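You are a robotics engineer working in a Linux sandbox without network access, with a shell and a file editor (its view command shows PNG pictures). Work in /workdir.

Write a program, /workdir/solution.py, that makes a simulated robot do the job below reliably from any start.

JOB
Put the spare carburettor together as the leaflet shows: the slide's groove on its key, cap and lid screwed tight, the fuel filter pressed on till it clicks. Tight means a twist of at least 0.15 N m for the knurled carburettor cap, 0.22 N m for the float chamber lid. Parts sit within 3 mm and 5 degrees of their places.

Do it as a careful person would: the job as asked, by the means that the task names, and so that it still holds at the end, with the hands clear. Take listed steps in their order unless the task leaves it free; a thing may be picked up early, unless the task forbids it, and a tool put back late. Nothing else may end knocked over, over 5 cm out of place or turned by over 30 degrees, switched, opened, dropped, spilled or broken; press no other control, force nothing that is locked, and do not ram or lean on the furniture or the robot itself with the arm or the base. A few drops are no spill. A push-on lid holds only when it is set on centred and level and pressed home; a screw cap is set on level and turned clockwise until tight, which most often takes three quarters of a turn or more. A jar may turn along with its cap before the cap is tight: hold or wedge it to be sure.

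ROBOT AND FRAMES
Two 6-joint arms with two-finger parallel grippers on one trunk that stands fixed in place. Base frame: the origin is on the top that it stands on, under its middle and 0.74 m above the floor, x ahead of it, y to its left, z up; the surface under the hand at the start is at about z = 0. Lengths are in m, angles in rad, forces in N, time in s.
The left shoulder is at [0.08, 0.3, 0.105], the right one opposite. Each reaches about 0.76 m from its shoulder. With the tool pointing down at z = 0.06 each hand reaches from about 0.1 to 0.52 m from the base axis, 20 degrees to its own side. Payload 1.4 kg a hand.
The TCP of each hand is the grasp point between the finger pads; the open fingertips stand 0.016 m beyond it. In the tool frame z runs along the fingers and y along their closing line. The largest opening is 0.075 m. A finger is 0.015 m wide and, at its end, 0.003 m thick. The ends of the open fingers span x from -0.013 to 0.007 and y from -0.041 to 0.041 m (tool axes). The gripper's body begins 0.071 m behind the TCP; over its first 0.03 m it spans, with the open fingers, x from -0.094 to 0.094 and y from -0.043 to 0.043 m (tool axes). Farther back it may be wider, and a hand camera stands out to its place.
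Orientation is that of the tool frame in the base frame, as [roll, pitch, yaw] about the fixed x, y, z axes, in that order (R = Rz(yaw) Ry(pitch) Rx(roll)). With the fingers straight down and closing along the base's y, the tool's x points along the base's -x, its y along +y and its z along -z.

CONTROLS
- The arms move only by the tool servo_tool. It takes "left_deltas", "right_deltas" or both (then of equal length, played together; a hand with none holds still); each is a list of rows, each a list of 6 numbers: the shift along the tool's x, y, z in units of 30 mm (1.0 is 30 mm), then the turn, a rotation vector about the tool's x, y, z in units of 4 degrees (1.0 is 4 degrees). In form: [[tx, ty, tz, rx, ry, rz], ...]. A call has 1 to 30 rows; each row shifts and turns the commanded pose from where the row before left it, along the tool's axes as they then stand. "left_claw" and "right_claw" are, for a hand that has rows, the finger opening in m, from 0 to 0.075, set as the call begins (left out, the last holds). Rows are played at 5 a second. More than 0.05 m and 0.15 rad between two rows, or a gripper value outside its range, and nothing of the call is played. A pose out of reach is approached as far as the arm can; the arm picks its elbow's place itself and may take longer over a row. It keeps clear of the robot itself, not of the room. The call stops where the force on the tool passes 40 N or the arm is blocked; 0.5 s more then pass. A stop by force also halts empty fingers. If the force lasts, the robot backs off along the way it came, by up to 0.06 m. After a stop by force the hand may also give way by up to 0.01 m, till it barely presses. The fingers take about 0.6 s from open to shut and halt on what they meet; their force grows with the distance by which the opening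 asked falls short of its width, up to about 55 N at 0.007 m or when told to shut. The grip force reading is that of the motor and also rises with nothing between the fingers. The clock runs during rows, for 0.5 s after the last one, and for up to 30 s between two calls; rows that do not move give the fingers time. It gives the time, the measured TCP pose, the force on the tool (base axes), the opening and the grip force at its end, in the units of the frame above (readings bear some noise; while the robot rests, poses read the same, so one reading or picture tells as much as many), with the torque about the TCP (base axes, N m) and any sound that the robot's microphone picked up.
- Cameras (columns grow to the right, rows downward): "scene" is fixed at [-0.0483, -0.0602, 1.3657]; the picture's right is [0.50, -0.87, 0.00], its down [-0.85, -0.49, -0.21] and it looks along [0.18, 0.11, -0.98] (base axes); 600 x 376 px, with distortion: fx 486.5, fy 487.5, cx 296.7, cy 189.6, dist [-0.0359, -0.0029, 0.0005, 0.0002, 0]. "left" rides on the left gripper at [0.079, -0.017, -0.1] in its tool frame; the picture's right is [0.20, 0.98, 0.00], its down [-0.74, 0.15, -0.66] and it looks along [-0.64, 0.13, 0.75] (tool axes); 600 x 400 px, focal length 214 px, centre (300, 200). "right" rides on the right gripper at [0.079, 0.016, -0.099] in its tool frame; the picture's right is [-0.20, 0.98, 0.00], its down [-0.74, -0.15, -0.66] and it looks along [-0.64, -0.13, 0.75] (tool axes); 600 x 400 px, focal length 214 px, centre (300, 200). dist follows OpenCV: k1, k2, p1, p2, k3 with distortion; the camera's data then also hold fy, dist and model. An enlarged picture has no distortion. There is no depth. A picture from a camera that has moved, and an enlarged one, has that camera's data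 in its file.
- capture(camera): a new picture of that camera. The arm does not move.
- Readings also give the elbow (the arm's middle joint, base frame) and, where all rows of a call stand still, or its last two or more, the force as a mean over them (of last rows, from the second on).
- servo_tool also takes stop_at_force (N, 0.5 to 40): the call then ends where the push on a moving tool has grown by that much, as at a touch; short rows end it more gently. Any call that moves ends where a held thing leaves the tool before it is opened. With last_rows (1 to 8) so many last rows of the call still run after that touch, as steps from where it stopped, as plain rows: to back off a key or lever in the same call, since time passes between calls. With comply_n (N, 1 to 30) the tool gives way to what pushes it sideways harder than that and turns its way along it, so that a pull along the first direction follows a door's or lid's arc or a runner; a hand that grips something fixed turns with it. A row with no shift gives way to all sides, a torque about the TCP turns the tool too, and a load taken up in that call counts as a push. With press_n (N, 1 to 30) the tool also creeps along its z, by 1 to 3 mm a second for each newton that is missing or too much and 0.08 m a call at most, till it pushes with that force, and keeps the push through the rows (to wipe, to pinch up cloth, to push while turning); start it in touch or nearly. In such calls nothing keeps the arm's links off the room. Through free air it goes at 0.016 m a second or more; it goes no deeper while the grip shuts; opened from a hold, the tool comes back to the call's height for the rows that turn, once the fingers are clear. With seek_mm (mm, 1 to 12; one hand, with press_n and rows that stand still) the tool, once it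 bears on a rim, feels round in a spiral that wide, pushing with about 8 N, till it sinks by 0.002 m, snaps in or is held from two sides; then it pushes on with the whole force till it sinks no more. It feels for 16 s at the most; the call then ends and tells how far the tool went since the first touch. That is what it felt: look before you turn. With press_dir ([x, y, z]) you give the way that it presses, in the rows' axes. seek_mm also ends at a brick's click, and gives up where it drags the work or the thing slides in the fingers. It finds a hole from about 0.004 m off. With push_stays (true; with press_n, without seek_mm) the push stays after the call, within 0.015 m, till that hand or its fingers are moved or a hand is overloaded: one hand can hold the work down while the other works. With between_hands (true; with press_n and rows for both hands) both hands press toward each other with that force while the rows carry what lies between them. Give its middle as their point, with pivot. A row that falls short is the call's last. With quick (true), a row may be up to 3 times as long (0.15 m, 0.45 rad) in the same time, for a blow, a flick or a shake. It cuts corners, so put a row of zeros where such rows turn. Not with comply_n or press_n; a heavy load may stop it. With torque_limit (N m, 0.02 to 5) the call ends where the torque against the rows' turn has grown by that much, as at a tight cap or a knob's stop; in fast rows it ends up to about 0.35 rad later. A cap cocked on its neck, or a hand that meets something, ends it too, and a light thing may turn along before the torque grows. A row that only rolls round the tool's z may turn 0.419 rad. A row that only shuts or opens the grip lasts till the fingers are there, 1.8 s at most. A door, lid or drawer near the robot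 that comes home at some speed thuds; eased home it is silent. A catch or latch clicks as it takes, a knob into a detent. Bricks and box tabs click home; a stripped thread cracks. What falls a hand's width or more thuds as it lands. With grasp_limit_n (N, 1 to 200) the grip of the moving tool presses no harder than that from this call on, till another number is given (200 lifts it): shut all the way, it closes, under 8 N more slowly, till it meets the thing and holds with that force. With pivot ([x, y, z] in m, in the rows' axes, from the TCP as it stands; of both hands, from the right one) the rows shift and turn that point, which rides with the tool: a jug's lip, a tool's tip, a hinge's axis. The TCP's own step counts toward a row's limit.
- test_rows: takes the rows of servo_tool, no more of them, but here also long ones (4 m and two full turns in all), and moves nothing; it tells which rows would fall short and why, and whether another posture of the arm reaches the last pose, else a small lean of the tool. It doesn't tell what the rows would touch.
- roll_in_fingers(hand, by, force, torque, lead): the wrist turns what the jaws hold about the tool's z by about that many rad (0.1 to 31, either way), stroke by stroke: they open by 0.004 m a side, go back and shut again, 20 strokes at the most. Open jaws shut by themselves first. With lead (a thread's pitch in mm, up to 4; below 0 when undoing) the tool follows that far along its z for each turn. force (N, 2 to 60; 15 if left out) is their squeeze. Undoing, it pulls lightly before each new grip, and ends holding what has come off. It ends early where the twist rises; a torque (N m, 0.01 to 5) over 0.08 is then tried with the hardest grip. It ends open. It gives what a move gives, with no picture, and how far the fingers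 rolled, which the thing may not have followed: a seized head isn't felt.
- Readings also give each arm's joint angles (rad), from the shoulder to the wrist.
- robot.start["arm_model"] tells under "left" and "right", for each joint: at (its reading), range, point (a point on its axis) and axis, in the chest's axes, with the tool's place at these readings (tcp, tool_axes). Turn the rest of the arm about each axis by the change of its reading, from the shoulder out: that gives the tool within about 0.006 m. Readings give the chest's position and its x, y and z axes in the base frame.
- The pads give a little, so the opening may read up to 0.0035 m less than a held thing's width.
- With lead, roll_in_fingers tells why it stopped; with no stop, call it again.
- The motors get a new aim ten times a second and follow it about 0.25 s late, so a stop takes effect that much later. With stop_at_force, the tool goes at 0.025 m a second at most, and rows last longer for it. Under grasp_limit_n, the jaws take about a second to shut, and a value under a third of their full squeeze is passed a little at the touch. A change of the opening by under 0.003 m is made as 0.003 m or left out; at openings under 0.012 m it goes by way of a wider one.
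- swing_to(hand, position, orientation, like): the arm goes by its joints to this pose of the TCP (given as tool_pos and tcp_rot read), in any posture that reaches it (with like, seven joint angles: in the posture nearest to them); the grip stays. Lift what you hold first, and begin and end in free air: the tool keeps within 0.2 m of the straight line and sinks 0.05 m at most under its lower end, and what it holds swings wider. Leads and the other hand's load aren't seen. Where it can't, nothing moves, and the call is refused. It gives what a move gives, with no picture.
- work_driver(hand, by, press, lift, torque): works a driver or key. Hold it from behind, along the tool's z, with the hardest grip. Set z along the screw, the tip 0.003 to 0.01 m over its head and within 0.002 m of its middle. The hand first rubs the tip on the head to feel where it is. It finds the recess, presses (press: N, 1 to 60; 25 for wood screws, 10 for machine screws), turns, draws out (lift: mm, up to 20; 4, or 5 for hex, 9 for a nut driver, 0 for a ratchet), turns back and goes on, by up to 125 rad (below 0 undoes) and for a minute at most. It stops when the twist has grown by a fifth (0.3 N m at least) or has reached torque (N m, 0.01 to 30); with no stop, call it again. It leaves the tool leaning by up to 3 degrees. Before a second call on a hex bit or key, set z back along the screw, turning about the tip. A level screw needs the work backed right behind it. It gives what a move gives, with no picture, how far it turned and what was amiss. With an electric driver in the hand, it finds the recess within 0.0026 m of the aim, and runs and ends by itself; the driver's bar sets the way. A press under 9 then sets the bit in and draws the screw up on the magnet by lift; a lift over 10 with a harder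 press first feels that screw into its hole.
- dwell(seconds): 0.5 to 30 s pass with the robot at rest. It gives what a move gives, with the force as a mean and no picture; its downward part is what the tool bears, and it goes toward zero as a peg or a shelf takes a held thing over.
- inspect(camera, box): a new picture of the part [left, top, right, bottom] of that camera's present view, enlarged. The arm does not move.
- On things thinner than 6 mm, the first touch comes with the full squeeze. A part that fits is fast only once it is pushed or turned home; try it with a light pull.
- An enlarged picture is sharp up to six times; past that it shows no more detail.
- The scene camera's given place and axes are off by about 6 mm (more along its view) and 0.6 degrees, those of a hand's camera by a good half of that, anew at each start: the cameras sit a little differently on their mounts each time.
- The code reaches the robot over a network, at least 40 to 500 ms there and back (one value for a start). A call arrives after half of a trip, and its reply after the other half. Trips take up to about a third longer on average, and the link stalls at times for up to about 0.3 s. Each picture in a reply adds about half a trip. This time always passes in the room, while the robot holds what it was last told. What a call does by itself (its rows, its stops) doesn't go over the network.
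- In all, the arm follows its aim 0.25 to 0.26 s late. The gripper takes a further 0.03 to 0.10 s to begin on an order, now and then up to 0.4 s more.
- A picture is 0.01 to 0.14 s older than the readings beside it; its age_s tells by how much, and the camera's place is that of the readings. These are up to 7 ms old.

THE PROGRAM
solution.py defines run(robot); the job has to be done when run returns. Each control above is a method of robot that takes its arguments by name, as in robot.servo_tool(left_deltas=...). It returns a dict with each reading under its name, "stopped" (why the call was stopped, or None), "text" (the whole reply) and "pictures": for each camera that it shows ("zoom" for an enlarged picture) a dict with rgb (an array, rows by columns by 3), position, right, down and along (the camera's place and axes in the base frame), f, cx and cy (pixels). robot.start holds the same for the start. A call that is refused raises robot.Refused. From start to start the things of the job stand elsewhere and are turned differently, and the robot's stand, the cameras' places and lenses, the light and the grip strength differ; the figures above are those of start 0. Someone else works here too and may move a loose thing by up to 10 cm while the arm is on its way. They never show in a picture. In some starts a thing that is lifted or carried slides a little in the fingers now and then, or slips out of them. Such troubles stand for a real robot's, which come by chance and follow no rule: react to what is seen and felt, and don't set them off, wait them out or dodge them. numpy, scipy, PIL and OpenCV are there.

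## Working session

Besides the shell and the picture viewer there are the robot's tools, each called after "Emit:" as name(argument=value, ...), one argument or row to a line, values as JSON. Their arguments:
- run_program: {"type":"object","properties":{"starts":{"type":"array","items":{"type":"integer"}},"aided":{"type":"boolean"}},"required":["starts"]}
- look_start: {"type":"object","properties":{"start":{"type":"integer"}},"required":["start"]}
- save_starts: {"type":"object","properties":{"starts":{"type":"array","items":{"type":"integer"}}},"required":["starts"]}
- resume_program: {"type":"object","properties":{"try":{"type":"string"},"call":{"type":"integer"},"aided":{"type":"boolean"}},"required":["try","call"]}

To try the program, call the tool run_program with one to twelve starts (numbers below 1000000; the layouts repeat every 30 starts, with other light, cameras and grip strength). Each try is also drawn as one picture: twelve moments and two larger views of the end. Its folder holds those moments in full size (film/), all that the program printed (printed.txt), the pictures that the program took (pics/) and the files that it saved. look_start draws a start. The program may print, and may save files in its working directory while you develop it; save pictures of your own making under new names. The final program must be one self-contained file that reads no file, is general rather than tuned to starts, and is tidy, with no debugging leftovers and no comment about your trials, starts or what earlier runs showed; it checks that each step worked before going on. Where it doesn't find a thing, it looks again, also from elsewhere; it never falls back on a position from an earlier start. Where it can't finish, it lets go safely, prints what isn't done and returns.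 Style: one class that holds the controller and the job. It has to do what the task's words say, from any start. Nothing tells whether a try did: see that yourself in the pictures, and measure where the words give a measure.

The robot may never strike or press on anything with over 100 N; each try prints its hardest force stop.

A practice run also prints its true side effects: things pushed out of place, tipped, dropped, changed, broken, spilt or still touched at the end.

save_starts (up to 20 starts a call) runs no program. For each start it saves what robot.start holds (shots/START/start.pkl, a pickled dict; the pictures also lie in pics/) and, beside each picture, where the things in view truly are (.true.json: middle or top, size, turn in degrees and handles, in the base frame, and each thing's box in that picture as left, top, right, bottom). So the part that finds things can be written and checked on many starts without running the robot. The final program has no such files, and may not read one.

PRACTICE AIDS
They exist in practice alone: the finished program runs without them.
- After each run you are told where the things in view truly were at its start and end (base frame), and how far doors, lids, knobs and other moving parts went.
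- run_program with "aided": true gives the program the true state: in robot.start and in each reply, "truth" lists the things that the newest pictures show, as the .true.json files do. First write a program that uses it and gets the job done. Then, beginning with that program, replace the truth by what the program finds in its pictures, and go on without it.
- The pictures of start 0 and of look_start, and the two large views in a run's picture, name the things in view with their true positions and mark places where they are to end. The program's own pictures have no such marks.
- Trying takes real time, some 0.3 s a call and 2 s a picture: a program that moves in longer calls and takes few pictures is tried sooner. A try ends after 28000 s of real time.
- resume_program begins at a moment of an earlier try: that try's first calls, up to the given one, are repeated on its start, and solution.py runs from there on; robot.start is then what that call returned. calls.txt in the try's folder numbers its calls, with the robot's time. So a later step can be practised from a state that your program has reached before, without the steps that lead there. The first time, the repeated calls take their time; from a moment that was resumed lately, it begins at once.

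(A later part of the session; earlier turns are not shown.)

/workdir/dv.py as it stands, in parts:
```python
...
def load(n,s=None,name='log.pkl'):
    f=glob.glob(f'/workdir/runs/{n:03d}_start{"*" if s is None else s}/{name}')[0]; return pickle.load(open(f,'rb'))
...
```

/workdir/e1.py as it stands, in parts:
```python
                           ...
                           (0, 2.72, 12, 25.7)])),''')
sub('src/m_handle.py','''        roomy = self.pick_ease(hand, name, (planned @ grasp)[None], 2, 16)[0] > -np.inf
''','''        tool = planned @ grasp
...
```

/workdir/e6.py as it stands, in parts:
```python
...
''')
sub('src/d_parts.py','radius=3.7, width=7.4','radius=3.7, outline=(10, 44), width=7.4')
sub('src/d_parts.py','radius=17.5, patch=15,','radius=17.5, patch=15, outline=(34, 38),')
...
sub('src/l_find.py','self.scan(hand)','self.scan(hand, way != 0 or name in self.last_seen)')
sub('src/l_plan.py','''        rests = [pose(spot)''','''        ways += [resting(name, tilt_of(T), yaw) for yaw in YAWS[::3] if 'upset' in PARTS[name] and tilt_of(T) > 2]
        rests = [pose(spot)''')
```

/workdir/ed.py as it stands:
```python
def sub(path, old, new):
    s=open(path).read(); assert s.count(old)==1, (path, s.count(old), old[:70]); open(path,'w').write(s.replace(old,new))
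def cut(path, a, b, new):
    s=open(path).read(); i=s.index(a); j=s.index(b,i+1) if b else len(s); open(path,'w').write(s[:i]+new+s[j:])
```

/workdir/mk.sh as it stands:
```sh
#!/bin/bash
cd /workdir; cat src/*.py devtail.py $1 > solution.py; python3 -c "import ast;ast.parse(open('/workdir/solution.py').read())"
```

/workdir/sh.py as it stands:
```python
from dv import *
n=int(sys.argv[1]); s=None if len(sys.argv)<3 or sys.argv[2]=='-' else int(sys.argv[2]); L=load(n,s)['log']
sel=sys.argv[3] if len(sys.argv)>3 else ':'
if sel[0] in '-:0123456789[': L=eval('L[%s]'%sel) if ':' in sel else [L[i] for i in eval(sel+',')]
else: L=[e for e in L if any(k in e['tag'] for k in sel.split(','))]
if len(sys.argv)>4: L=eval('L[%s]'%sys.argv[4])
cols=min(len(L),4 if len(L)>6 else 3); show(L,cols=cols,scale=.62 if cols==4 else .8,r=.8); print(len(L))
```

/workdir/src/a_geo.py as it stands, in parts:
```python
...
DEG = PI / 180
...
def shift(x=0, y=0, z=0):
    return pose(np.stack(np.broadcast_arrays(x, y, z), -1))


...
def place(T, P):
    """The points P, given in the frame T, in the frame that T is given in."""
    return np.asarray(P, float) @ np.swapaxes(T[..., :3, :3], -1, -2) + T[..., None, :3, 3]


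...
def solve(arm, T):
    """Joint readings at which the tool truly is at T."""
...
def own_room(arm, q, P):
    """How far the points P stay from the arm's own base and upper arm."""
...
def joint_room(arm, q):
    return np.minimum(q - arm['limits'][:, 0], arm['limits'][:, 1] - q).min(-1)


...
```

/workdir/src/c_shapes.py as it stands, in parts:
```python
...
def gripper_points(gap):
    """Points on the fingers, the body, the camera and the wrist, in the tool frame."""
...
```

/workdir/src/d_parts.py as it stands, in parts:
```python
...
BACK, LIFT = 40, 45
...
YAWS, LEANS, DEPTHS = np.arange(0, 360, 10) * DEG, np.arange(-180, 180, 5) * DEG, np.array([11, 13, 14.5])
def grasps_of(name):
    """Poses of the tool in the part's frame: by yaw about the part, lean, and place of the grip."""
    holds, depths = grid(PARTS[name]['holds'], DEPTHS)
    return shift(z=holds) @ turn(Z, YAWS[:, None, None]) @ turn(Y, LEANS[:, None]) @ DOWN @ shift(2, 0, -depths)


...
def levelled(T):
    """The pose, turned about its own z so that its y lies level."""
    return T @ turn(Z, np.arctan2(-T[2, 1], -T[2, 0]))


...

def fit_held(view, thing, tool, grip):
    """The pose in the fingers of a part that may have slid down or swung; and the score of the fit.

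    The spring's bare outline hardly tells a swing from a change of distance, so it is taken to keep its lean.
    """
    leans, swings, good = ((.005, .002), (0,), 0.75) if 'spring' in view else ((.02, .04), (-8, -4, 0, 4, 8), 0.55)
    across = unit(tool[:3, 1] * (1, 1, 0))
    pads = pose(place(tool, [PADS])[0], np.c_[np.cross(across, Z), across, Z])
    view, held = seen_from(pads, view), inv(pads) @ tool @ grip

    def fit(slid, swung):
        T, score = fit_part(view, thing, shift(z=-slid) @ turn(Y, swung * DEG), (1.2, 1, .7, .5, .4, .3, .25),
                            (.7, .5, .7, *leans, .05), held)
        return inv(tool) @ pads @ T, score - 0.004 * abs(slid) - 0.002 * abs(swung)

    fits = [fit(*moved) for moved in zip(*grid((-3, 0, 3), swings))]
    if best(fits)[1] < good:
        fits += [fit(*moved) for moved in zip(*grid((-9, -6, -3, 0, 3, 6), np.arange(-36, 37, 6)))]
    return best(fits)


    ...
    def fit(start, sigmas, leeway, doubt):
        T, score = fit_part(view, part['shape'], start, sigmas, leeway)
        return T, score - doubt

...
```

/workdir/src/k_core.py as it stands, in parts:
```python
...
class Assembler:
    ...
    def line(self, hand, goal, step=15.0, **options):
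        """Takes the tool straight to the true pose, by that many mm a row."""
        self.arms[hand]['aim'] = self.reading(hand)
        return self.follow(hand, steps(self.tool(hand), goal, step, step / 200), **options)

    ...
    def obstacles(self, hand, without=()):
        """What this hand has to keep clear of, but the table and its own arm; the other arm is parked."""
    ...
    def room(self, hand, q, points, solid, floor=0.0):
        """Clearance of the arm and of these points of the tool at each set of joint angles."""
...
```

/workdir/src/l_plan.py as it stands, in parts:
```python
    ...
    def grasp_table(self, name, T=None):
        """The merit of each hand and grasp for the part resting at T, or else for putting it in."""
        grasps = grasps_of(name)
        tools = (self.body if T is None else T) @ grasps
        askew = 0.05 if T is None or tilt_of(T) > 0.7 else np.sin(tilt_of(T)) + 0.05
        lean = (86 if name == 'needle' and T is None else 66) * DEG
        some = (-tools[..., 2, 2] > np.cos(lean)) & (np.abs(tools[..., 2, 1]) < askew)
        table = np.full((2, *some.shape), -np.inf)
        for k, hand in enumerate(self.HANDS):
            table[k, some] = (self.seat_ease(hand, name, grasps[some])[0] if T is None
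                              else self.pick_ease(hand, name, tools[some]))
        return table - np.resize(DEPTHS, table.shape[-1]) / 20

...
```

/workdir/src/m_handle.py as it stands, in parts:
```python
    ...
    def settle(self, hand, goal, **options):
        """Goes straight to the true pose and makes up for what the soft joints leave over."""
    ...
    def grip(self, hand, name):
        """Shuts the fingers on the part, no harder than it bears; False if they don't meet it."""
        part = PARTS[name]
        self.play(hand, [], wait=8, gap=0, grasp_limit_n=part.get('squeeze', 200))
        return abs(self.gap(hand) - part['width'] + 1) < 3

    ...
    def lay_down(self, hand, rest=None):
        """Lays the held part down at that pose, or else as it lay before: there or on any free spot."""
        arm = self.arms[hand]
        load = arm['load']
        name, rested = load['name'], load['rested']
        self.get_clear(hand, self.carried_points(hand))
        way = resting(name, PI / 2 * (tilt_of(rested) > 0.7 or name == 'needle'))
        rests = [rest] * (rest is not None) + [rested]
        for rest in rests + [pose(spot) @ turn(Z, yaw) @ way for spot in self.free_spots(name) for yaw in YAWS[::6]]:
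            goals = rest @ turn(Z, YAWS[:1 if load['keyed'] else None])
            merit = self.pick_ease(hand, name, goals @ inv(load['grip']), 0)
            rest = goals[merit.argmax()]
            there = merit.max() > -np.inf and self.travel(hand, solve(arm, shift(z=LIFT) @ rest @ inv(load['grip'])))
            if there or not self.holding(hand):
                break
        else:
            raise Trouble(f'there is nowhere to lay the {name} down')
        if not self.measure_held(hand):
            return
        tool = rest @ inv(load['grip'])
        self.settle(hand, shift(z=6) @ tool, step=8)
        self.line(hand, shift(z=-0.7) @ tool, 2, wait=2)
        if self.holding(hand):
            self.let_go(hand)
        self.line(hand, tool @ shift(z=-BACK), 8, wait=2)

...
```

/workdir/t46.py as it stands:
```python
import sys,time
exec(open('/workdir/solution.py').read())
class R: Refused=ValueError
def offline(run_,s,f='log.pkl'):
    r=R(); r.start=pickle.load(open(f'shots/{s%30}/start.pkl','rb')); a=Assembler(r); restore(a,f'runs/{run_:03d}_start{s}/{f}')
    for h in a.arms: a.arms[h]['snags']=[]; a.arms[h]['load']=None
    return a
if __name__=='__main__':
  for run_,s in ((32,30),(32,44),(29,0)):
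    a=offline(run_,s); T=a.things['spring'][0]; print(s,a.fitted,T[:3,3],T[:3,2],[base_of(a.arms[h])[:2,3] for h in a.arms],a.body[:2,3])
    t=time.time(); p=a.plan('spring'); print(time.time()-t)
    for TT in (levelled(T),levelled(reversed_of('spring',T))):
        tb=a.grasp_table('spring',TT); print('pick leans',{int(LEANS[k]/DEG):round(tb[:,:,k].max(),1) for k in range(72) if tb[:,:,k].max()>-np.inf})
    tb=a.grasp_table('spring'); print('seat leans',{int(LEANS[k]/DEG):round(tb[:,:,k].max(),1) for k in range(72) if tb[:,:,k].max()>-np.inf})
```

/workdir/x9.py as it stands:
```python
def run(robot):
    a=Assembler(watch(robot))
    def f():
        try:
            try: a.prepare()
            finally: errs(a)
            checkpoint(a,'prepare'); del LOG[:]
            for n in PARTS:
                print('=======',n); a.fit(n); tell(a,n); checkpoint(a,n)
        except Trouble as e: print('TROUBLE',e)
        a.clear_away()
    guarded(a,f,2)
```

Emit:
run_program(
  starts=[1,4,6,11,12,16],
  aided=true,
)

```text
start 1: the program ran to its end; ended at 522 s after 337 calls; force stops 0; side effects: none; picture: runs/047_start1/film.png
truly, at the start (base frame, m): spare carburettor middle [0.235, 0.027, 0.046], turned -90.0 degrees; throttle slide middle [0.242, 0.366, 0.026], turned -124.0 degrees; slide spring middle [0.39, 0.193, 0.013], turned 37.0 degrees; brass float middle [0.14, -0.191, 0.018], turned 129.0 degrees; red fibre washer middle [0.25, -0.283, 0.018], turned -90.0 degrees; knurled carburettor cap middle [0.335, 0.174, 0.013], turned 56.0 degrees; float chamber lid middle [0.178, -0.264, 0.018], turned -86.0 degrees; fuel filter middle [0.285, -0.097, 0.01], turned 102.0 degrees; float parts board middle [0.295, -0.238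, 0.01], turned -90.0 degrees; slide parts board middle [0.244, 0.347, 0.023], turned -78.0 degrees; carburettor leaflet middle [0.517, -0.027, 0.133], turned -91.0 degrees
truly, at the end (base frame, m): spare carburettor middle [0.235, 0.027, 0.046], turned -90.0 degrees; throttle slide middle [0.235, 0.057, 0.067], turned -91.0 degrees; jet needle middle [0.235, 0.058, 0.054], turned 40.0 degrees; slide spring middle [0.39, 0.193, 0.013], turned 37.0 degrees; brass float middle [0.14, -0.191, 0.018], turned 129.0 degrees; red fibre washer middle [0.25, -0.283, 0.018], turned -90.0 degrees; knurled carburettor cap middle [0.335, 0.174, 0.013], turned 56.0 degrees; float chamber lid middle [0.178, -0.264, 0.018], turned -86.0 degrees; fuel filter middle [0.285, -0.097, 0.01], turned 102.0 degrees; slide parts board middle [0.244, 0.347, 0.023], turned -78.0 degrees; float parts board middle [0.295, -0.238, 0.01], turned -90.0 degrees; carburettor leaflet middle [0.517, -0.027, 0.133], turned -91.0 degrees
['slide', 'needle']

start 4: the program ran to its end; ended at 960 s after 362 calls; force stops 0; side effects: none; picture: runs/047_start4/film.png
truly, at the start (base frame, m): spare carburettor middle [0.285, 0.077, 0.046], turned -90.0 degrees; throttle slide middle [0.411, 0.209, 0.017], turned 27.0 degrees; jet needle middle [0.385, 0.297, 0.033], turned -90.0 degrees; slide spring middle [0.223, 0.287, 0.013], turned -99.0 degrees; brass float middle [0.266, -0.058, 0.018], turned -120.0 degrees; red fibre washer middle [0.273, -0.251, 0.018], turned -84.0 degrees; knurled carburettor cap middle [0.468, 0.38, 0.013], turned 13.0 degrees; float chamber lid middle [0.486, -0.221, 0.013], turned 141.0 degrees; fuel filter middle [0.305, -0.326,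 0.01], turned 47.0 degrees; slide parts board middle [0.345, 0.342, 0.023], turned -90.0 degrees; float parts board middle [0.313, -0.202, 0.01], turned -84.0 degrees; carburettor leaflet middle [0.609, 0.089, 0.133], turned -95.0 degrees
truly, at the end (base frame, m): spare carburettor middle [0.285, 0.077, 0.046], turned -90.0 degrees; throttle slide middle [0.285, 0.107, 0.067], turned -93.0 degrees; jet needle middle [0.16, 0.026, 0.004], turned 49.0 degrees; slide spring middle [0.223, 0.287, 0.013], turned -99.0 degrees; brass float middle [0.266, -0.058, 0.018], turned -120.0 degrees; red fibre washer middle [0.273, -0.251, 0.018], turned -84.0 degrees; knurled carburettor cap middle [0.468, 0.38, 0.013], turned 13.0 degrees; float chamber lid middle [0.486, -0.221, 0.013], turned 141.0 degrees; fuel filter middle [0.305, -0.326, 0.01], turned 47.0 degrees; slide parts board middle [0.345, 0.342, 0.023], turned -90.0 degrees; float parts board middle [0.313, -0.202, 0.01], turned -84.0 degrees; carburettor leaflet middle [0.609, 0.089, 0.133], turned -95.0 degrees
['slide', 'needle']

start 6: the program ran to its end; ended at 817 s after 418 calls; force stops 1, the hardest at 43 N; side effects: none; picture: runs/047_start6/film.png
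truly, at the start (base frame, m): spare carburettor middle [0.285, 0.027, 0.046], turned -90.0 degrees; throttle slide middle [0.325, 0.398, 0.026], turned 42.0 degrees; jet needle middle [0.364, 0.303, 0.033], turned -87.0 degrees; slide spring middle [0.349, 0.341, 0.022], turned 41.0 degrees; brass float middle [0.266, -0.381, 0.018], turned 174.0 degrees; red fibre washer middle [0.3, -0.283, 0.018], turned -90.0 degrees; knurled carburettor cap middle [0.405, 0.32, 0.022], turned -109.0 degrees; float chamber lid middle [0.391, -0.229, 0.022], turned -105.0 degrees; fuel filter middle [0.22, -0.278, 0.01], turned 101.0 degrees; float parts board middle [0.345, -0.238, 0.01], turned -90.0 degrees; slide parts board middle [0.322, 0.346, 0.023], turned -87.0 degrees; carburettor leaflet middle [0.586, -0.101, 0.133], turned -94.0 degrees
truly, at the end (base frame, m): spare carburettor middle [0.285, 0.027, 0.046], turned -90.0 degrees; jet needle middle [0.148, -0.073, 0.004], turned -73.0 degrees; slide spring middle [0.35, 0.341, 0.022], turned 41.0 degrees; brass float middle [0.266, -0.381, 0.018], turned 174.0 degrees; red fibre washer middle [0.3, -0.283, 0.018], turned -90.0 degrees; knurled carburettor cap middle [0.406, 0.321, 0.022], turned -109.0 degrees; float chamber lid middle [0.391, -0.229, 0.022], turned -105.0 degrees; fuel filter middle [0.22, -0.278, 0.01], turned 101.0 degrees; slide parts board middle [0.323, 0.347, 0.023], turned -87.0 degrees; float parts board middle [0.345, -0.238, 0.01], turned -90.0 degrees; carburettor leaflet middle [0.586, -0.101, 0.133], turned -94.0 degrees
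['slide', 'needle']

start 11: the program ran to its end; ended at 704 s after 407 calls; force stops 0; side effects: none; picture: runs/047_start11/film.png
truly, at the start (base frame, m): spare carburettor middle [0.285, -0.073, 0.046], turned -90.0 degrees; throttle slide middle [0.283, 0.299, 0.026], turned -175.0 degrees; jet needle middle [0.372, 0.167, 0.033], turned -94.0 degrees; slide spring middle [0.355, 0.204, 0.022], turned 65.0 degrees; brass float middle [0.238, -0.199, 0.018], turned 16.0 degrees; red fibre washer middle [0.3, -0.383, 0.018], turned -90.0 degrees; knurled carburettor cap middle [0.493, 0.259, 0.013], turned -99.0 degrees; float chamber lid middle [0.461, -0.193, 0.013], turned 77.0 degrees; fuel filter middle [0.364, -0.463, 0.01], turned -29.0 degrees; float parts board middle [0.345, -0.338, 0.01], turned -90.0 degrees; slide parts board middle [0.335, 0.215, 0.023], turned -94.0 degrees; carburettor leaflet middle [0.625, -0.079, 0.133], turned -90.0 degrees
truly, at the end (base frame, m): spare carburettor middle [0.285, -0.073, 0.046], turned -90.0 degrees; throttle slide middle [0.285, -0.043, 0.067], turned -89.0 degrees; jet needle middle [0.236, 0.058, 0.004], turned 84.0 degrees; slide spring middle [0.355, 0.204, 0.022], turned 65.0 degrees; brass float middle [0.238, -0.199, 0.018], turned 16.0 degrees; red fibre washer middle [0.3, -0.383, 0.018], turned -90.0 degrees; knurled carburettor cap middle [0.493, 0.259, 0.013], turned -99.0 degrees; float chamber lid middle [0.461, -0.193, 0.013], turned 77.0 degrees; fuel filter middle [0.364, -0.463, 0.01], turned -29.0 degrees; float parts board middle [0.345, -0.338, 0.01], turned -90.0 degrees; slide parts board middle [0.336, 0.215, 0.023], turned -94.0 degrees; carburettor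 leaflet middle [0.625, -0.079, 0.133], turned -90.0 degrees
['slide', 'needle']

start 12: the program ran to its end; ended at 628 s after 204 calls; force stops 0; side effects: none; picture: runs/047_start12/film.png
truly, at the start (base frame, m): spare carburettor middle [0.185, 0.027, 0.046], turned -90.0 degrees; throttle slide middle [0.194, 0.337, 0.026], turned -42.0 degrees; slide spring middle [0.376, 0.296, 0.013], turned -67.0 degrees; brass float middle [0.337, -0.165, 0.027], turned 125.0 degrees; red fibre washer middle [0.2, -0.283, 0.018], turned -90.0 degrees; knurled carburettor cap middle [0.288, 0.228, 0.022], turned -94.0 degrees; float chamber lid middle [0.153, -0.393, 0.013], turned -30.0 degrees; fuel filter middle [0.209, -0.175, 0.019], turned -62.0 degrees; float parts board middle [0.245, -0.238, 0.01], turned -90.0 degrees; slide parts board middle [0.22, 0.312, 0.023], turned -90.0 degrees; carburettor leaflet middle [0.488, -0.037, 0.133], turned -90.0 degrees
truly, at the end (base frame, m): spare carburettor middle [0.185, 0.027, 0.046], turned -90.0 degrees; throttle slide middle [0.185, 0.057, 0.067], turned -93.0 degrees; jet needle middle [0.153, 0.188, 0.004], turned -152.0 degrees; slide spring middle [0.376, 0.296, 0.013], turned -67.0 degrees; brass float middle [0.337, -0.165, 0.027], turned 125.0 degrees; red fibre washer middle [0.2, -0.283, 0.018], turned -90.0 degrees; knurled carburettor cap middle [0.288, 0.228, 0.022], turned -94.0 degrees; float chamber lid middle [0.153, -0.393, 0.013], turned -30.0 degrees; fuel filter middle [0.209, -0.175, 0.019], turned -62.0 degrees; slide parts board middle [0.221, 0.312, 0.023], turned -90.0 degrees; float parts board middle [0.245, -0.238, 0.01], turned -90.0 degrees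; carburettor leaflet middle [0.488, -0.037, 0.133], turned -90.0 degrees
['slide', 'needle']

start 16: the program ran to its end; ended at 515 s after 360 calls; force stops 0; side effects: none; picture: runs/047_start16/film.png
truly, at the start (base frame, m): spare carburettor middle [0.285, -0.023, 0.046], turned -90.0 degrees; throttle slide middle [0.215, 0.191, 0.017], turned 71.0 degrees; jet needle middle [0.385, 0.197, 0.033], turned -90.0 degrees; slide spring middle [0.279, 0.379, 0.013], turned -172.0 degrees; brass float middle [0.274, -0.207, 0.027], turned 170.0 degrees; red fibre washer middle [0.296, -0.326, 0.018], turned -85.0 degrees; knurled carburettor cap middle [0.389, 0.341, 0.022], turned 98.0 degrees; float chamber lid middle [0.195, -0.358, 0.013], turned 134.0 degrees; fuel filter middle [0.488, -0.163, 0.01], turned 80.0 degrees; slide parts board middle [0.345, 0.242, 0.023], turned -90.0 degrees; float parts board middle [0.337, -0.278, 0.01], turned -85.0 degrees; carburettor leaflet middle [0.63, -0.04, 0.133], turned -91.0 degrees
truly, at the end (base frame, m): spare carburettor middle [0.285, -0.023, 0.046], turned -90.0 degrees; throttle slide middle [0.285, 0.007, 0.067], turned -91.0 degrees; jet needle middle [0.285, 0.008, 0.054], turned 109.0 degrees; slide spring middle [0.279, 0.379, 0.013], turned -172.0 degrees; brass float middle [0.274, -0.207, 0.027], turned 170.0 degrees; red fibre washer middle [0.296, -0.326, 0.018], turned -85.0 degrees; knurled carburettor cap middle [0.389, 0.341, 0.022], turned 98.0 degrees; float chamber lid middle [0.195, -0.358, 0.013], turned 134.0 degrees; fuel filter middle [0.488, -0.163, 0.01], turned 80.0 degrees; float parts board middle [0.337, -0.278, 0.01], turned -85.0 degrees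; slide parts board middle [0.346, 0.242, 0.023], turned -90.0 degrees
['slide', 'needle']
```

```bash
cd /workdir; for s in 4 6 11 12; do echo "#### $s"; awk '/^=======/{on=($2=="needle")} on' runs/047_start$s/out.txt | grep -E "DROPPED|TRUE|TROUBLE|plan|NO |LOST|grip|inserted|   !|spot 0.[3-9]|HEARD|seat ease" | cut -c1-135 | head -24; done
```

```text
#### 4
   83 #53 plan needle left [300.  -5.] 2 -0.25 0.09 None
  110 #64 grip 6.10 55.20
  112 #66 seat ease 0.57 58
   HEARD #68 ['heard: thud']
DROPPED needle [  0.07  49.06 191.89]
   TRUE needle [-24. 117.   4.] yaw -76.0 tilt 90 [-0.001, 0.009] {}
  121 #71 NO WAY
  121 #71 LOST needle 0.00 41.80
  146 #85 spot 0.60 needle [261.5  164.61  10.  ] 95.42
  152 #87 spot 0.42 needle [262.06 165.12   3.86] 92.06
  152 #87 plan needle left [  0. -90.] 2 -3.70 -0.21 (array([139.33,   7.52,   3.66]), array([ 0.94, -0.34,  0.  ]))
  185 #98 grip 6.10 55.10
  226 #113 spot 0.65 needle [161.18   0.36   4.91] 93.18
  226 #113 plan needle left [  0. -95.] 2 -4.94 -1.28 (array([139.33,   7.52,   3.66]), array([ 0.94, -0.34,  0.  ]))
  266 #125 grip 6.10 55.50
  298 #139 spot 0.55 needle [160.11   0.09   3.75] 88.55
  298 #139 plan needle right [  0. -85.] 2 -2.95 -0.67 None
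  325 #149 grip 6.10 55.40
  328 #151 seat ease -inf 58
  328 #151 NO WAY
  328 #151 seat ease -inf 58
  328 #151 NO WAY
  356 #161 spot 0.43 needle [160.44   1.62   4.12] 87.94
  356 #161 plan needle right [  0. -85.] 1 -2.36 -0.14 None
#### 6
  114 #58 plan needle left [300. -15.] 2 -0.62 -0.23 None
  146 #69 grip 5.80 58.30
  149 #71 seat ease 0.05 62
DROPPED needle [ 76.64 268.5  137.68]
   TRUE needle [ 76. 219.  13.] yaw -171.0 tilt 90 [0.008, 0.017] {}
  156 #76 NO WAY
  156 #76 LOST needle 0.00 44.80
  192 #88 spot 0.32 needle [491.01  67.74  10.  ] 89.09
  192 #89 spot 0.33 needle [488.13  10.04  10.  ] 88.71
  192 #90 spot 0.41 needle [361.81 262.65  10.  ] 91.41
  200 #95 spot 0.45 needle [359.82 262.35  10.  ] 88.91
  212 #105 spot 0.60 needle [357.83 262.19  10.  ] 97.61
  223 #107 spot 0.51 needle [358.65 262.    12.48] 91.50
  223 #107 plan needle left [180.  90.] 2 -3.69 -0.20 (array([139.33,  -7.52,   3.66]), array([0.94, 0.34, 0.  ]))
  259 #118 grip 6.00 58.30
  306 #135 spot 0.46 needle [159.06   0.07   4.54] 89.82
  306 #135 plan needle right [  0. -85.] 2 -2.51 -0.23 None
  340 #147 spot 0.49 needle [158.77  -1.52   2.79] 94.96
  340 #147 NO PLAN
  373 #154 spot 0.53 needle [157.95   4.63  10.  ] 89.44
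  391 #159 spot 0.43 needle [159.16   0.05   3.84] 87.88
  391 #159 plan needle right [  0. -85.] 2 -2.24 0.04 None
  417 #171 spot 0.50 needle [159.85  -1.88   3.02] 92.66
  417 #171 plan needle left [  0. -90.] 2 -3.77 -0.28 (array([139.33, -67.52,   3.66]), array([0.94, 0.34, 0.  ]))
#### 11
   98 #54 plan needle left [260. -15.] 2 -0.62 -0.23 None
  127 #64 grip 5.90 56.00
  130 #66 seat ease 0.41 58
   HEARD #68 ['heard: thud']
DROPPED needle [ 52.92 129.31 176.37]
   TRUE needle [ 27. 136.   4.] yaw -110.0 tilt 90 [-0.001, 0.009] {}
  139 #71 NO WAY
  139 #71 LOST needle 0.00 43.30
  170 #83 spot 0.63 needle [304.68  45.    10.  ] 96.70
  175 #85 spot 0.58 needle [306.6   44.73   4.12] 94.13
  175 #85 plan needle left [180.  90.] 2 -3.78 -0.30 (array([296.85, 174.14,  12.66]), array([-0.77, -0.64,  0.  ]))
  209 #96 grip 0.00 43.50
  219 #101 spot 0.62 needle [301.32  46.33   6.33] 91.07
  219 #101 plan needle right [  0. -85.] 2 -2.71 -0.42 None
  267 #115 grip 5.90 55.80
  269 #117 seat ease -1.26 62
  304 #139 inserted 25.96 62 False False
  332 #163 inserted 23.35 62 False False
  354 #182 inserted 29.34 62 False False
  375 #200 inserted 29.00 62 False False
  396 #219 inserted 25.41 62 False False
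  423 #242 inserted 23.20 62 False False
  460 #273 inserted 9.74 62 False True
  489 #296 inserted 21.17 62 False False
#### 12
  112 #63 plan needle left [300. -10.] 2 -0.35 -0.07 None
  140 #74 grip 6.00 52.30
  143 #76 seat ease 0.58 58
   HEARD #78 ['heard: thud']
DROPPED needle [ 11.31  72.96 187.46]
   TRUE needle [-32. 161.   4.] yaw -152.0 tilt 90 [-0.001, 0.009] {}
  152 #81 NO WAY
  152 #81 LOST needle 0.00 39.50
  187 #99 spot 0.54 needle [153.63 185.06  10.  ] 89.74
  193 #101 spot 0.53 needle [153.33 183.71   3.74] 88.29
  193 #101 NO PLAN
  211 #104 spot 0.51 needle [151.8  184.02  10.  ] 90.08
  216 #106 spot 0.56 needle [153.43 183.65   3.59] 91.25
  216 #106 NO PLAN
  233 #109 spot 0.31 needle [380.93 118.77  10.  ] 93.14
  233 #110 spot 0.55 needle [151.23 183.54  10.  ] 88.71
  239 #112 spot 0.57 needle [152.83 183.04   3.67] 87.90
  239 #112 NO PLAN
  256 #115 spot 0.56 needle [151.83 183.85  10.  ] 88.24
  262 #117 spot 0.56 needle [153.5  183.82   3.25] 83.75
  262 #117 NO PLAN
  279 #120 spot 0.54 needle [151.12 183.7   10.  ] 88.11
  283 #122 spot 0.59 needle [153.22 183.72   3.54] 90.82
  283 #122 NO PLAN
```

```bash
cd /workdir && awk '/^=======/{on=($2=="needle")} on' runs/047_start11/out.txt | grep -A36 "#117 seat" | grep -v -E "steer" | cut -c1-170 | head -24;  for s in 1 16; do echo "#### $s"; awk '/^=======/{on=($2=="needle")} on' runs/047_start$s/out.txt | grep -E "plan|NO |LOST|grip|inserted|   !|seat ease" | cut -c1-100 | tail -n +5; done; grep -B12 -A3 "force" runs/047_start6/out.txt | grep -v steer| cut -c1-170 | head -30; python3 sh.py 47 11 'body,held needle' -12:
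```

```text
  269 #117 seat ease -1.26 62
  280 #120 body 0.65 [-0.22 -0.82 -1.43  0.12  0.01 -0.56]
  280 #121 held needle 0.82 [ 0.55 -9.15 -0.54] [-1.96 -0.54  6.42] 5.90 56.00
  287 #124 settle [-0.14  0.09  0.01  0.01 -0.06  0.26]
  287 #125 body 0.47 [ 0.67 -0.96 -0.62  0.03 -0.02 -0.7 ]
  287 #126 held needle 0.80 [ 0.   -0.4  -0.01] [-0.2  -0.06  0.55] 5.90 56.20
  292 #129 settle [-0.26 -0.16 -0.13  0.11 -0.01  0.2 ]
  304 #138 blocked 21.91 [-0.06 -0.16  4.02] [ 2.41 -0.1   0.  ] [-0.29  0.54  0.27  1.33  1.31  1.29  1.16  1.75  2.84  4.02]
  304 #139 held needle 0.78 [-0.   -0.04 -0.03] [-0.1  -0.02  0.18] 5.90 56.10
  304 #139 inserted 25.96 62 False False
  306 #141 body 0.54 [-0.12  0.08 -0.28  0.01 -0.03 -0.66]
  306 #142 held needle 0.82 [-0.04  0.2   0.12] [ 0.12  0.08 -0.14] 5.90 56.90
  312 #145 settle [-1.6   0.67 -0.41  0.14 -0.24 -0.1 ]
  312 #146 body 0.48 [ 0.31 -0.63 -0.29  0.04 -0.01 -0.63]
  312 #147 held needle 0.84 [0.01 0.07 0.01] [-0.02 -0.02  0.02] 5.90 56.20
  317 #150 settle [0.19 0.44 0.12 0.25 0.18 0.11]
  332 #162 blocked 17.22 [1.07 0.83 4.27] [0.77 0.85 0.  ] [ 0.1   0.98  0.55  0.3   0.58  0.58  0.27 -0.05  0.72  0.58  1.23  2.77  4.27]
  332 #163 held needle 0.79 [ 0.07 -0.57 -0.12] [-1.98 -0.05 -0.04] 5.90 55.70
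#### 1
  122 #72 LOST needle 0.00 41.80
  158 #87 plan needle left [180.  65.] 1 -2.79 -0.66 None
  187 #94 plan needle left [180.  65.] 2 -3.31 -1.18 None
  217 #101 plan needle left [180.  90.] 2 -3.97 -0.22 (array([371.  , 119.05,   3.66]), array([-0.5 
  242 #110 grip 6.10 53.30
  267 #123 plan needle left [  0. -75.] 2 -2.42 -0.41 None
  290 #134 grip 6.10 54.40
  293 #136 seat ease -1.04 62
  337 #172 inserted 3.78 62 False False
  371 #205 inserted 3.56 62 False False
  396 #229 inserted 21.61 62 False False
  431 #264 inserted 3.66 62 False False
  464 #296 inserted 3.79 62 False False
  498 #329 inserted 0.81 62 False True
#### 16
  142 #78 LOST needle 0.00 38.50
  244 #131 plan needle right [  0. -75.] 2 -2.41 -0.40 None
  278 #144 grip 5.90 50.20
  281 #146 seat ease -1.07 62
  323 #182 inserted 4.71 62 False True
  357 #216 inserted 4.21 62 False False
  392 #251 inserted 4.44 62 False True
  428 #286 inserted 4.28 62 False True
  462 #320 inserted 4.27 62 False True
  495 #354 inserted 2.85 62 False True
  789 #409 blocked 18.86 [-0.22  1.    3.06] [-0.31  2.3   0.  ] [-0.23 -0.12 -0.81 -0.03  0.22  0.4   0.6   1.6   2.28  3.06]
TROUBLE call budget
   TRUE needle [ -9.  28. 106.] yaw 35.0 tilt 20 [0.084, 0.129] {}
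  799 #412 held needle 0.55 [ 0.2   0.33 -0.17] [-1.79 -0.39  2.17] 6.00 58.40
  802 #413 settle [-1.27  3.16  8.48  0.03  0.53 -0.04]
   ! servo_tool stopped in row 6 (right hand): the force on the tool passed its limit at 43 N (the readings are from after the stop); the commanded pose is now the measur
12
```

View /workdir/v/a.png

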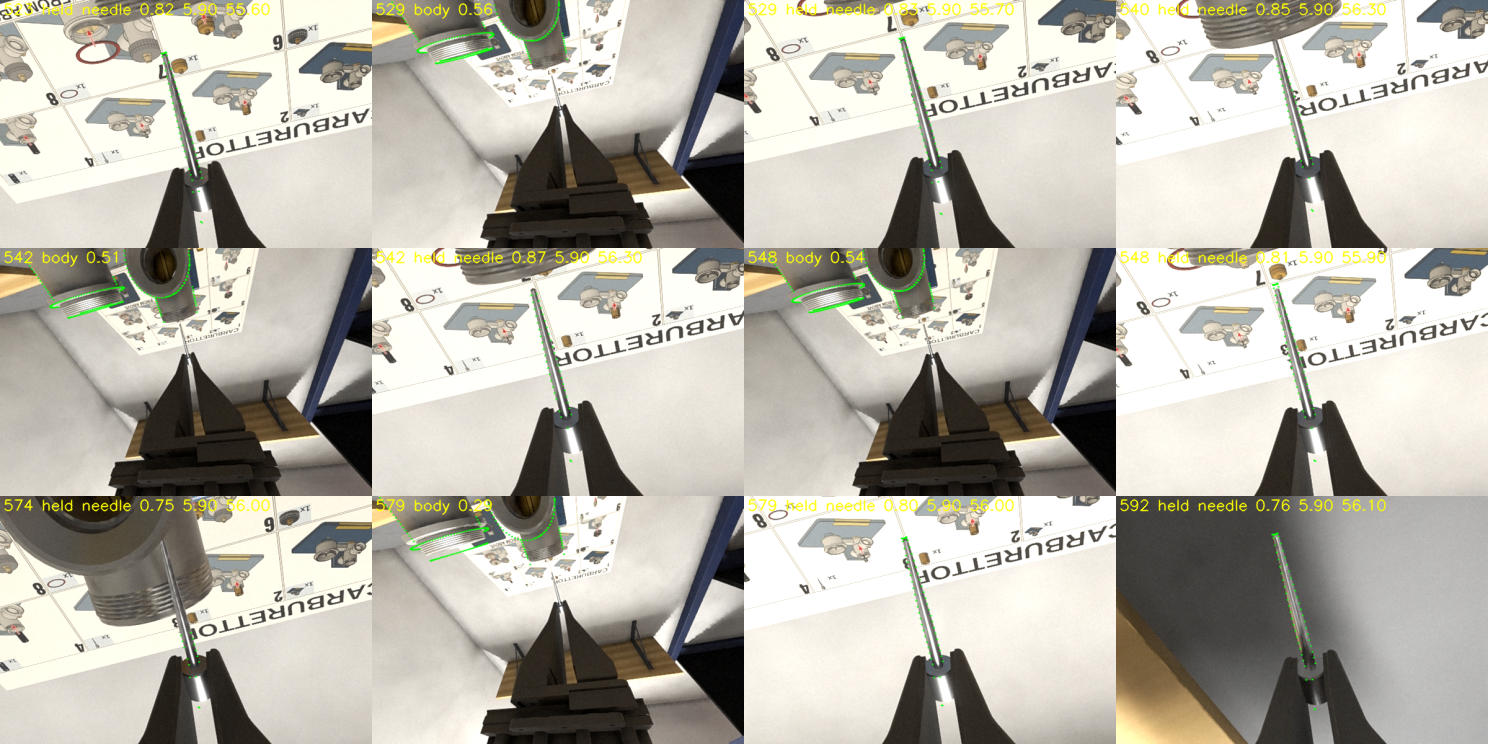

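```bash
cd /workdir && cat > e7.py <<'E'
from ed import *
sub('src/d_parts.py','''def fit_held(view, thing, tool, grip):
    """The pose in the fingers of a part that may have slid down or swung; and the score of the fit.

    The spring's bare outline hardly tells a swing from a change of distance, so it is taken to keep its lean.
    """
    leans, swings, good = ((.005, .002), (0,), 0.75) if 'spring' in view else ((.02, .04), (-8, -4, 0, 4, 8), 0.55)
''','''def fit_held(view, thing, tool, grip, steady):
    """The pose in the fingers of a part that may have slid down or swung; and the score of the fit.

    steady: it is taken to keep its lean, as its outline hardly tells a swing from a change of distance.
    """
    leans, swings, good = ((.005, .002), (0,), 0.75) if steady else ((.02, .04), (-8, -4, 0, 4, 8), 0.55)
    good -= 0.25 * (steady and 'spring' not in view)
''')
sub('src/m_handle.py','fit_held(view, thing, tool, grip)',"fit_held(view, thing, tool, grip, name == 'spring' or name == 'needle' and grip[2, 2] > -0.5)")
sub('src/l_plan.py','(86 if name','(81 if name')
sub('src/m_handle.py','''        self.settle(hand, shift(z=6) @ tool, step=8)
        self.line(hand, shift(z=-0.7) @ tool, 2, wait=2)
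''','''        if self.settle(hand, shift(z=6) @ tool, step=8):
            self.line(hand, shift(z=-0.7) @ tool, 2, wait=2)
''')
E
python3 e7.py; ./mk.sh x12.py; awk '/^=======/{on=($2=="needle")} on' runs/047_start6/out.txt | grep -v steer | tail -14 | cut -c1-150; cat > t65.py <<'E'
from t46 import *
a=offline(47,12); a.fitted=['slide']; T=[e for e in pickle.load(open('runs/047_start12/log.pkl','rb'))['log'] if e['tag']=='spot' and e['rest'][0]>.5][1]['T']
T=levelled(T); print(T[:3,3],T[:3,2]); G=grasps_of('needle'); arm=a.arms['left']
for yaw in (0,18):
  for lean in (-100,-90,-80,80,90,100):
    tool=T@G[yaw,list(np.round(LEANS/DEG)).index(lean),2]
    if tool[2,2]>0: continue
    o=[]
    for t in (tool,tool@shift(z=-BACK),shift(z=LIFT)@tool):
        q=solve(arm,t); P=gripper_points(15); o+=[joint_room(arm,q),own_room(arm,q,place(t,P)),a.room('left',q,P,a.obstacles('left',('needle',)))]
    print(yaw,lean,np.array(o),q)
print(arm['limits'].T)
E
python3 t65.py
```

```text
  762 #389 held needle 0.88 [ 0.14 -3.76 -0.48] [-0.61 -0.36  2.52] 6.00 58.20
  762 #389 inserted 28.10 65 False True
  765 #391 body 0.45 [ 0.14 -0.93  0.87  0.06  0.01 -0.12]
  765 #392 held needle 0.87 [-0.04  0.78  0.08] [-0.02  0.11 -0.87] 6.00 58.10
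  771 #395 settle [-0.03 -0.43  0.13 -0.16 -0.3  -0.01]
  771 #396 body 0.46 [ 0.84 -0.71  0.73  0.06  0.03 -1.14]
  771 #397 held needle 0.87 [0.19 3.43 0.52] [ 0.79  0.28 -2.05] 6.00 58.20
  778 #400 settle [-0.39 -0.46  0.34 -0.05  0.03 -0.03]
  789 #409 blocked 18.86 [-0.22  1.    3.06] [-0.31  2.3   0.  ] [-0.23 -0.12 -0.81 -0.03  0.22  0.4   0.6   1.6   2.28  3.06]
TROUBLE call budget
   TRUE needle [ -9.  28. 106.] yaw 35.0 tilt 20 [0.084, 0.129] {}
  799 #412 held needle 0.55 [ 0.2   0.33 -0.17] [-1.79 -0.39  2.17] 6.00 58.40
  802 #413 settle [-1.27  3.16  8.48  0.03  0.53 -0.04]
   ! servo_tool stopped in row 6 (right hand): the force on the tool passed its limit at 43 N (the readings are from after the stop); the commanded po
[184.92 261.54   8.64] [ 0.01 -0.01  1.  ]
0 -90 [ -1.03  -7.68 -54.23  -1.04  -4.28 -53.62  -1.03  -8.85  -9.23] [ 1.08 -1.27  2.3   2.08 -0.79  3.09]
0 -80 [ -0.84  -2.24 -33.91  -0.9    0.34 -26.37  -0.84  -2.28  -2.28] [ 1.03 -1.5   2.28  2.06 -0.82  2.89]
0 80 [ -0.13  10.9  -31.55  -0.27  16.26 -25.2   -0.25   3.23   3.23] [-0.86 -0.81  1.74  2.03  0.41  0.06]
18 -80 [ -1.02  38.06 -37.65  -1.03  52.45 -31.3   -1.02  29.7    1.38] [-0.83 -1.08  1.76  2.27  0.43 -3.08]
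18 80 [  0.31 -15.14 -28.77   0.16 -11.77 -21.22   0.11 -14.22 -14.22] [ 1.11 -1.11  2.31  1.67 -0.74 -0.22]
18 90 [  0.25 -26.13 -53.36   0.13 -15.54 -52.75   0.09 -31.99 -31.99] [ 1.09 -0.86  2.29  1.69 -0.78 -0.05]
[[-3.02 -3.11 -0.21 -1.3  -1.54 -2.06]
 [ 2.58  0.49  2.81  1.78  1.54  2.06]]
```

```bash
cd /workdir && sed -i "s/e\['rest'\]\[0\]>.5\]/e['rest'][0]>.5 and e['rest'][1]=='needle']/" t65.py && python3 t65.py
```

```text
[140.66 203.67   1.39] [ 0.5  -0.86  0.03]
0 -100 [  0.49 -31.68 -31.68   0.55 -25.63 -25.63   0.55 -17.44 -17.44] [-0.89 -2.04  2.17  1.23 -0.04  0.15]
0 -90 [  0.61 -16.76 -16.76   0.48   2.88   2.88   0.46   5.85   5.85] [-0.92 -1.84  2.06  1.32 -0.01  0.12]
0 -80 [ 0.56  5.58 -4.46  0.39 22.82 12.4   0.36 19.1  17.82] [-0.94 -1.66  1.95  1.41  0.01  0.1 ]
18 80 [-0.91  8.3   0.08 -0.91 19.67 19.67 -0.9  16.92 16.92] [-0.87 -2.01  2.16  1.56  0.02 -2.96]
18 90 [-0.86 -5.68 -5.68 -0.85 -5.1  -5.1  -0.85 -2.37 -2.37] [-0.82 -2.22  2.27  1.48 -0.01 -2.91]
18 100 [ -0.78 -16.41 -16.41  -0.74 -24.09 -24.09  -0.77 -16.35 -16.35] [-0.73 -2.43  2.38  1.42 -0.07 -2.83]
[[-3.02 -3.11 -0.21 -1.3  -1.54 -2.06]
 [ 2.58  0.49  2.81  1.78  1.54  2.06]]
```

```bash
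cd /workdir && ./mk.sh x9.py
```

```text
(no output)
```

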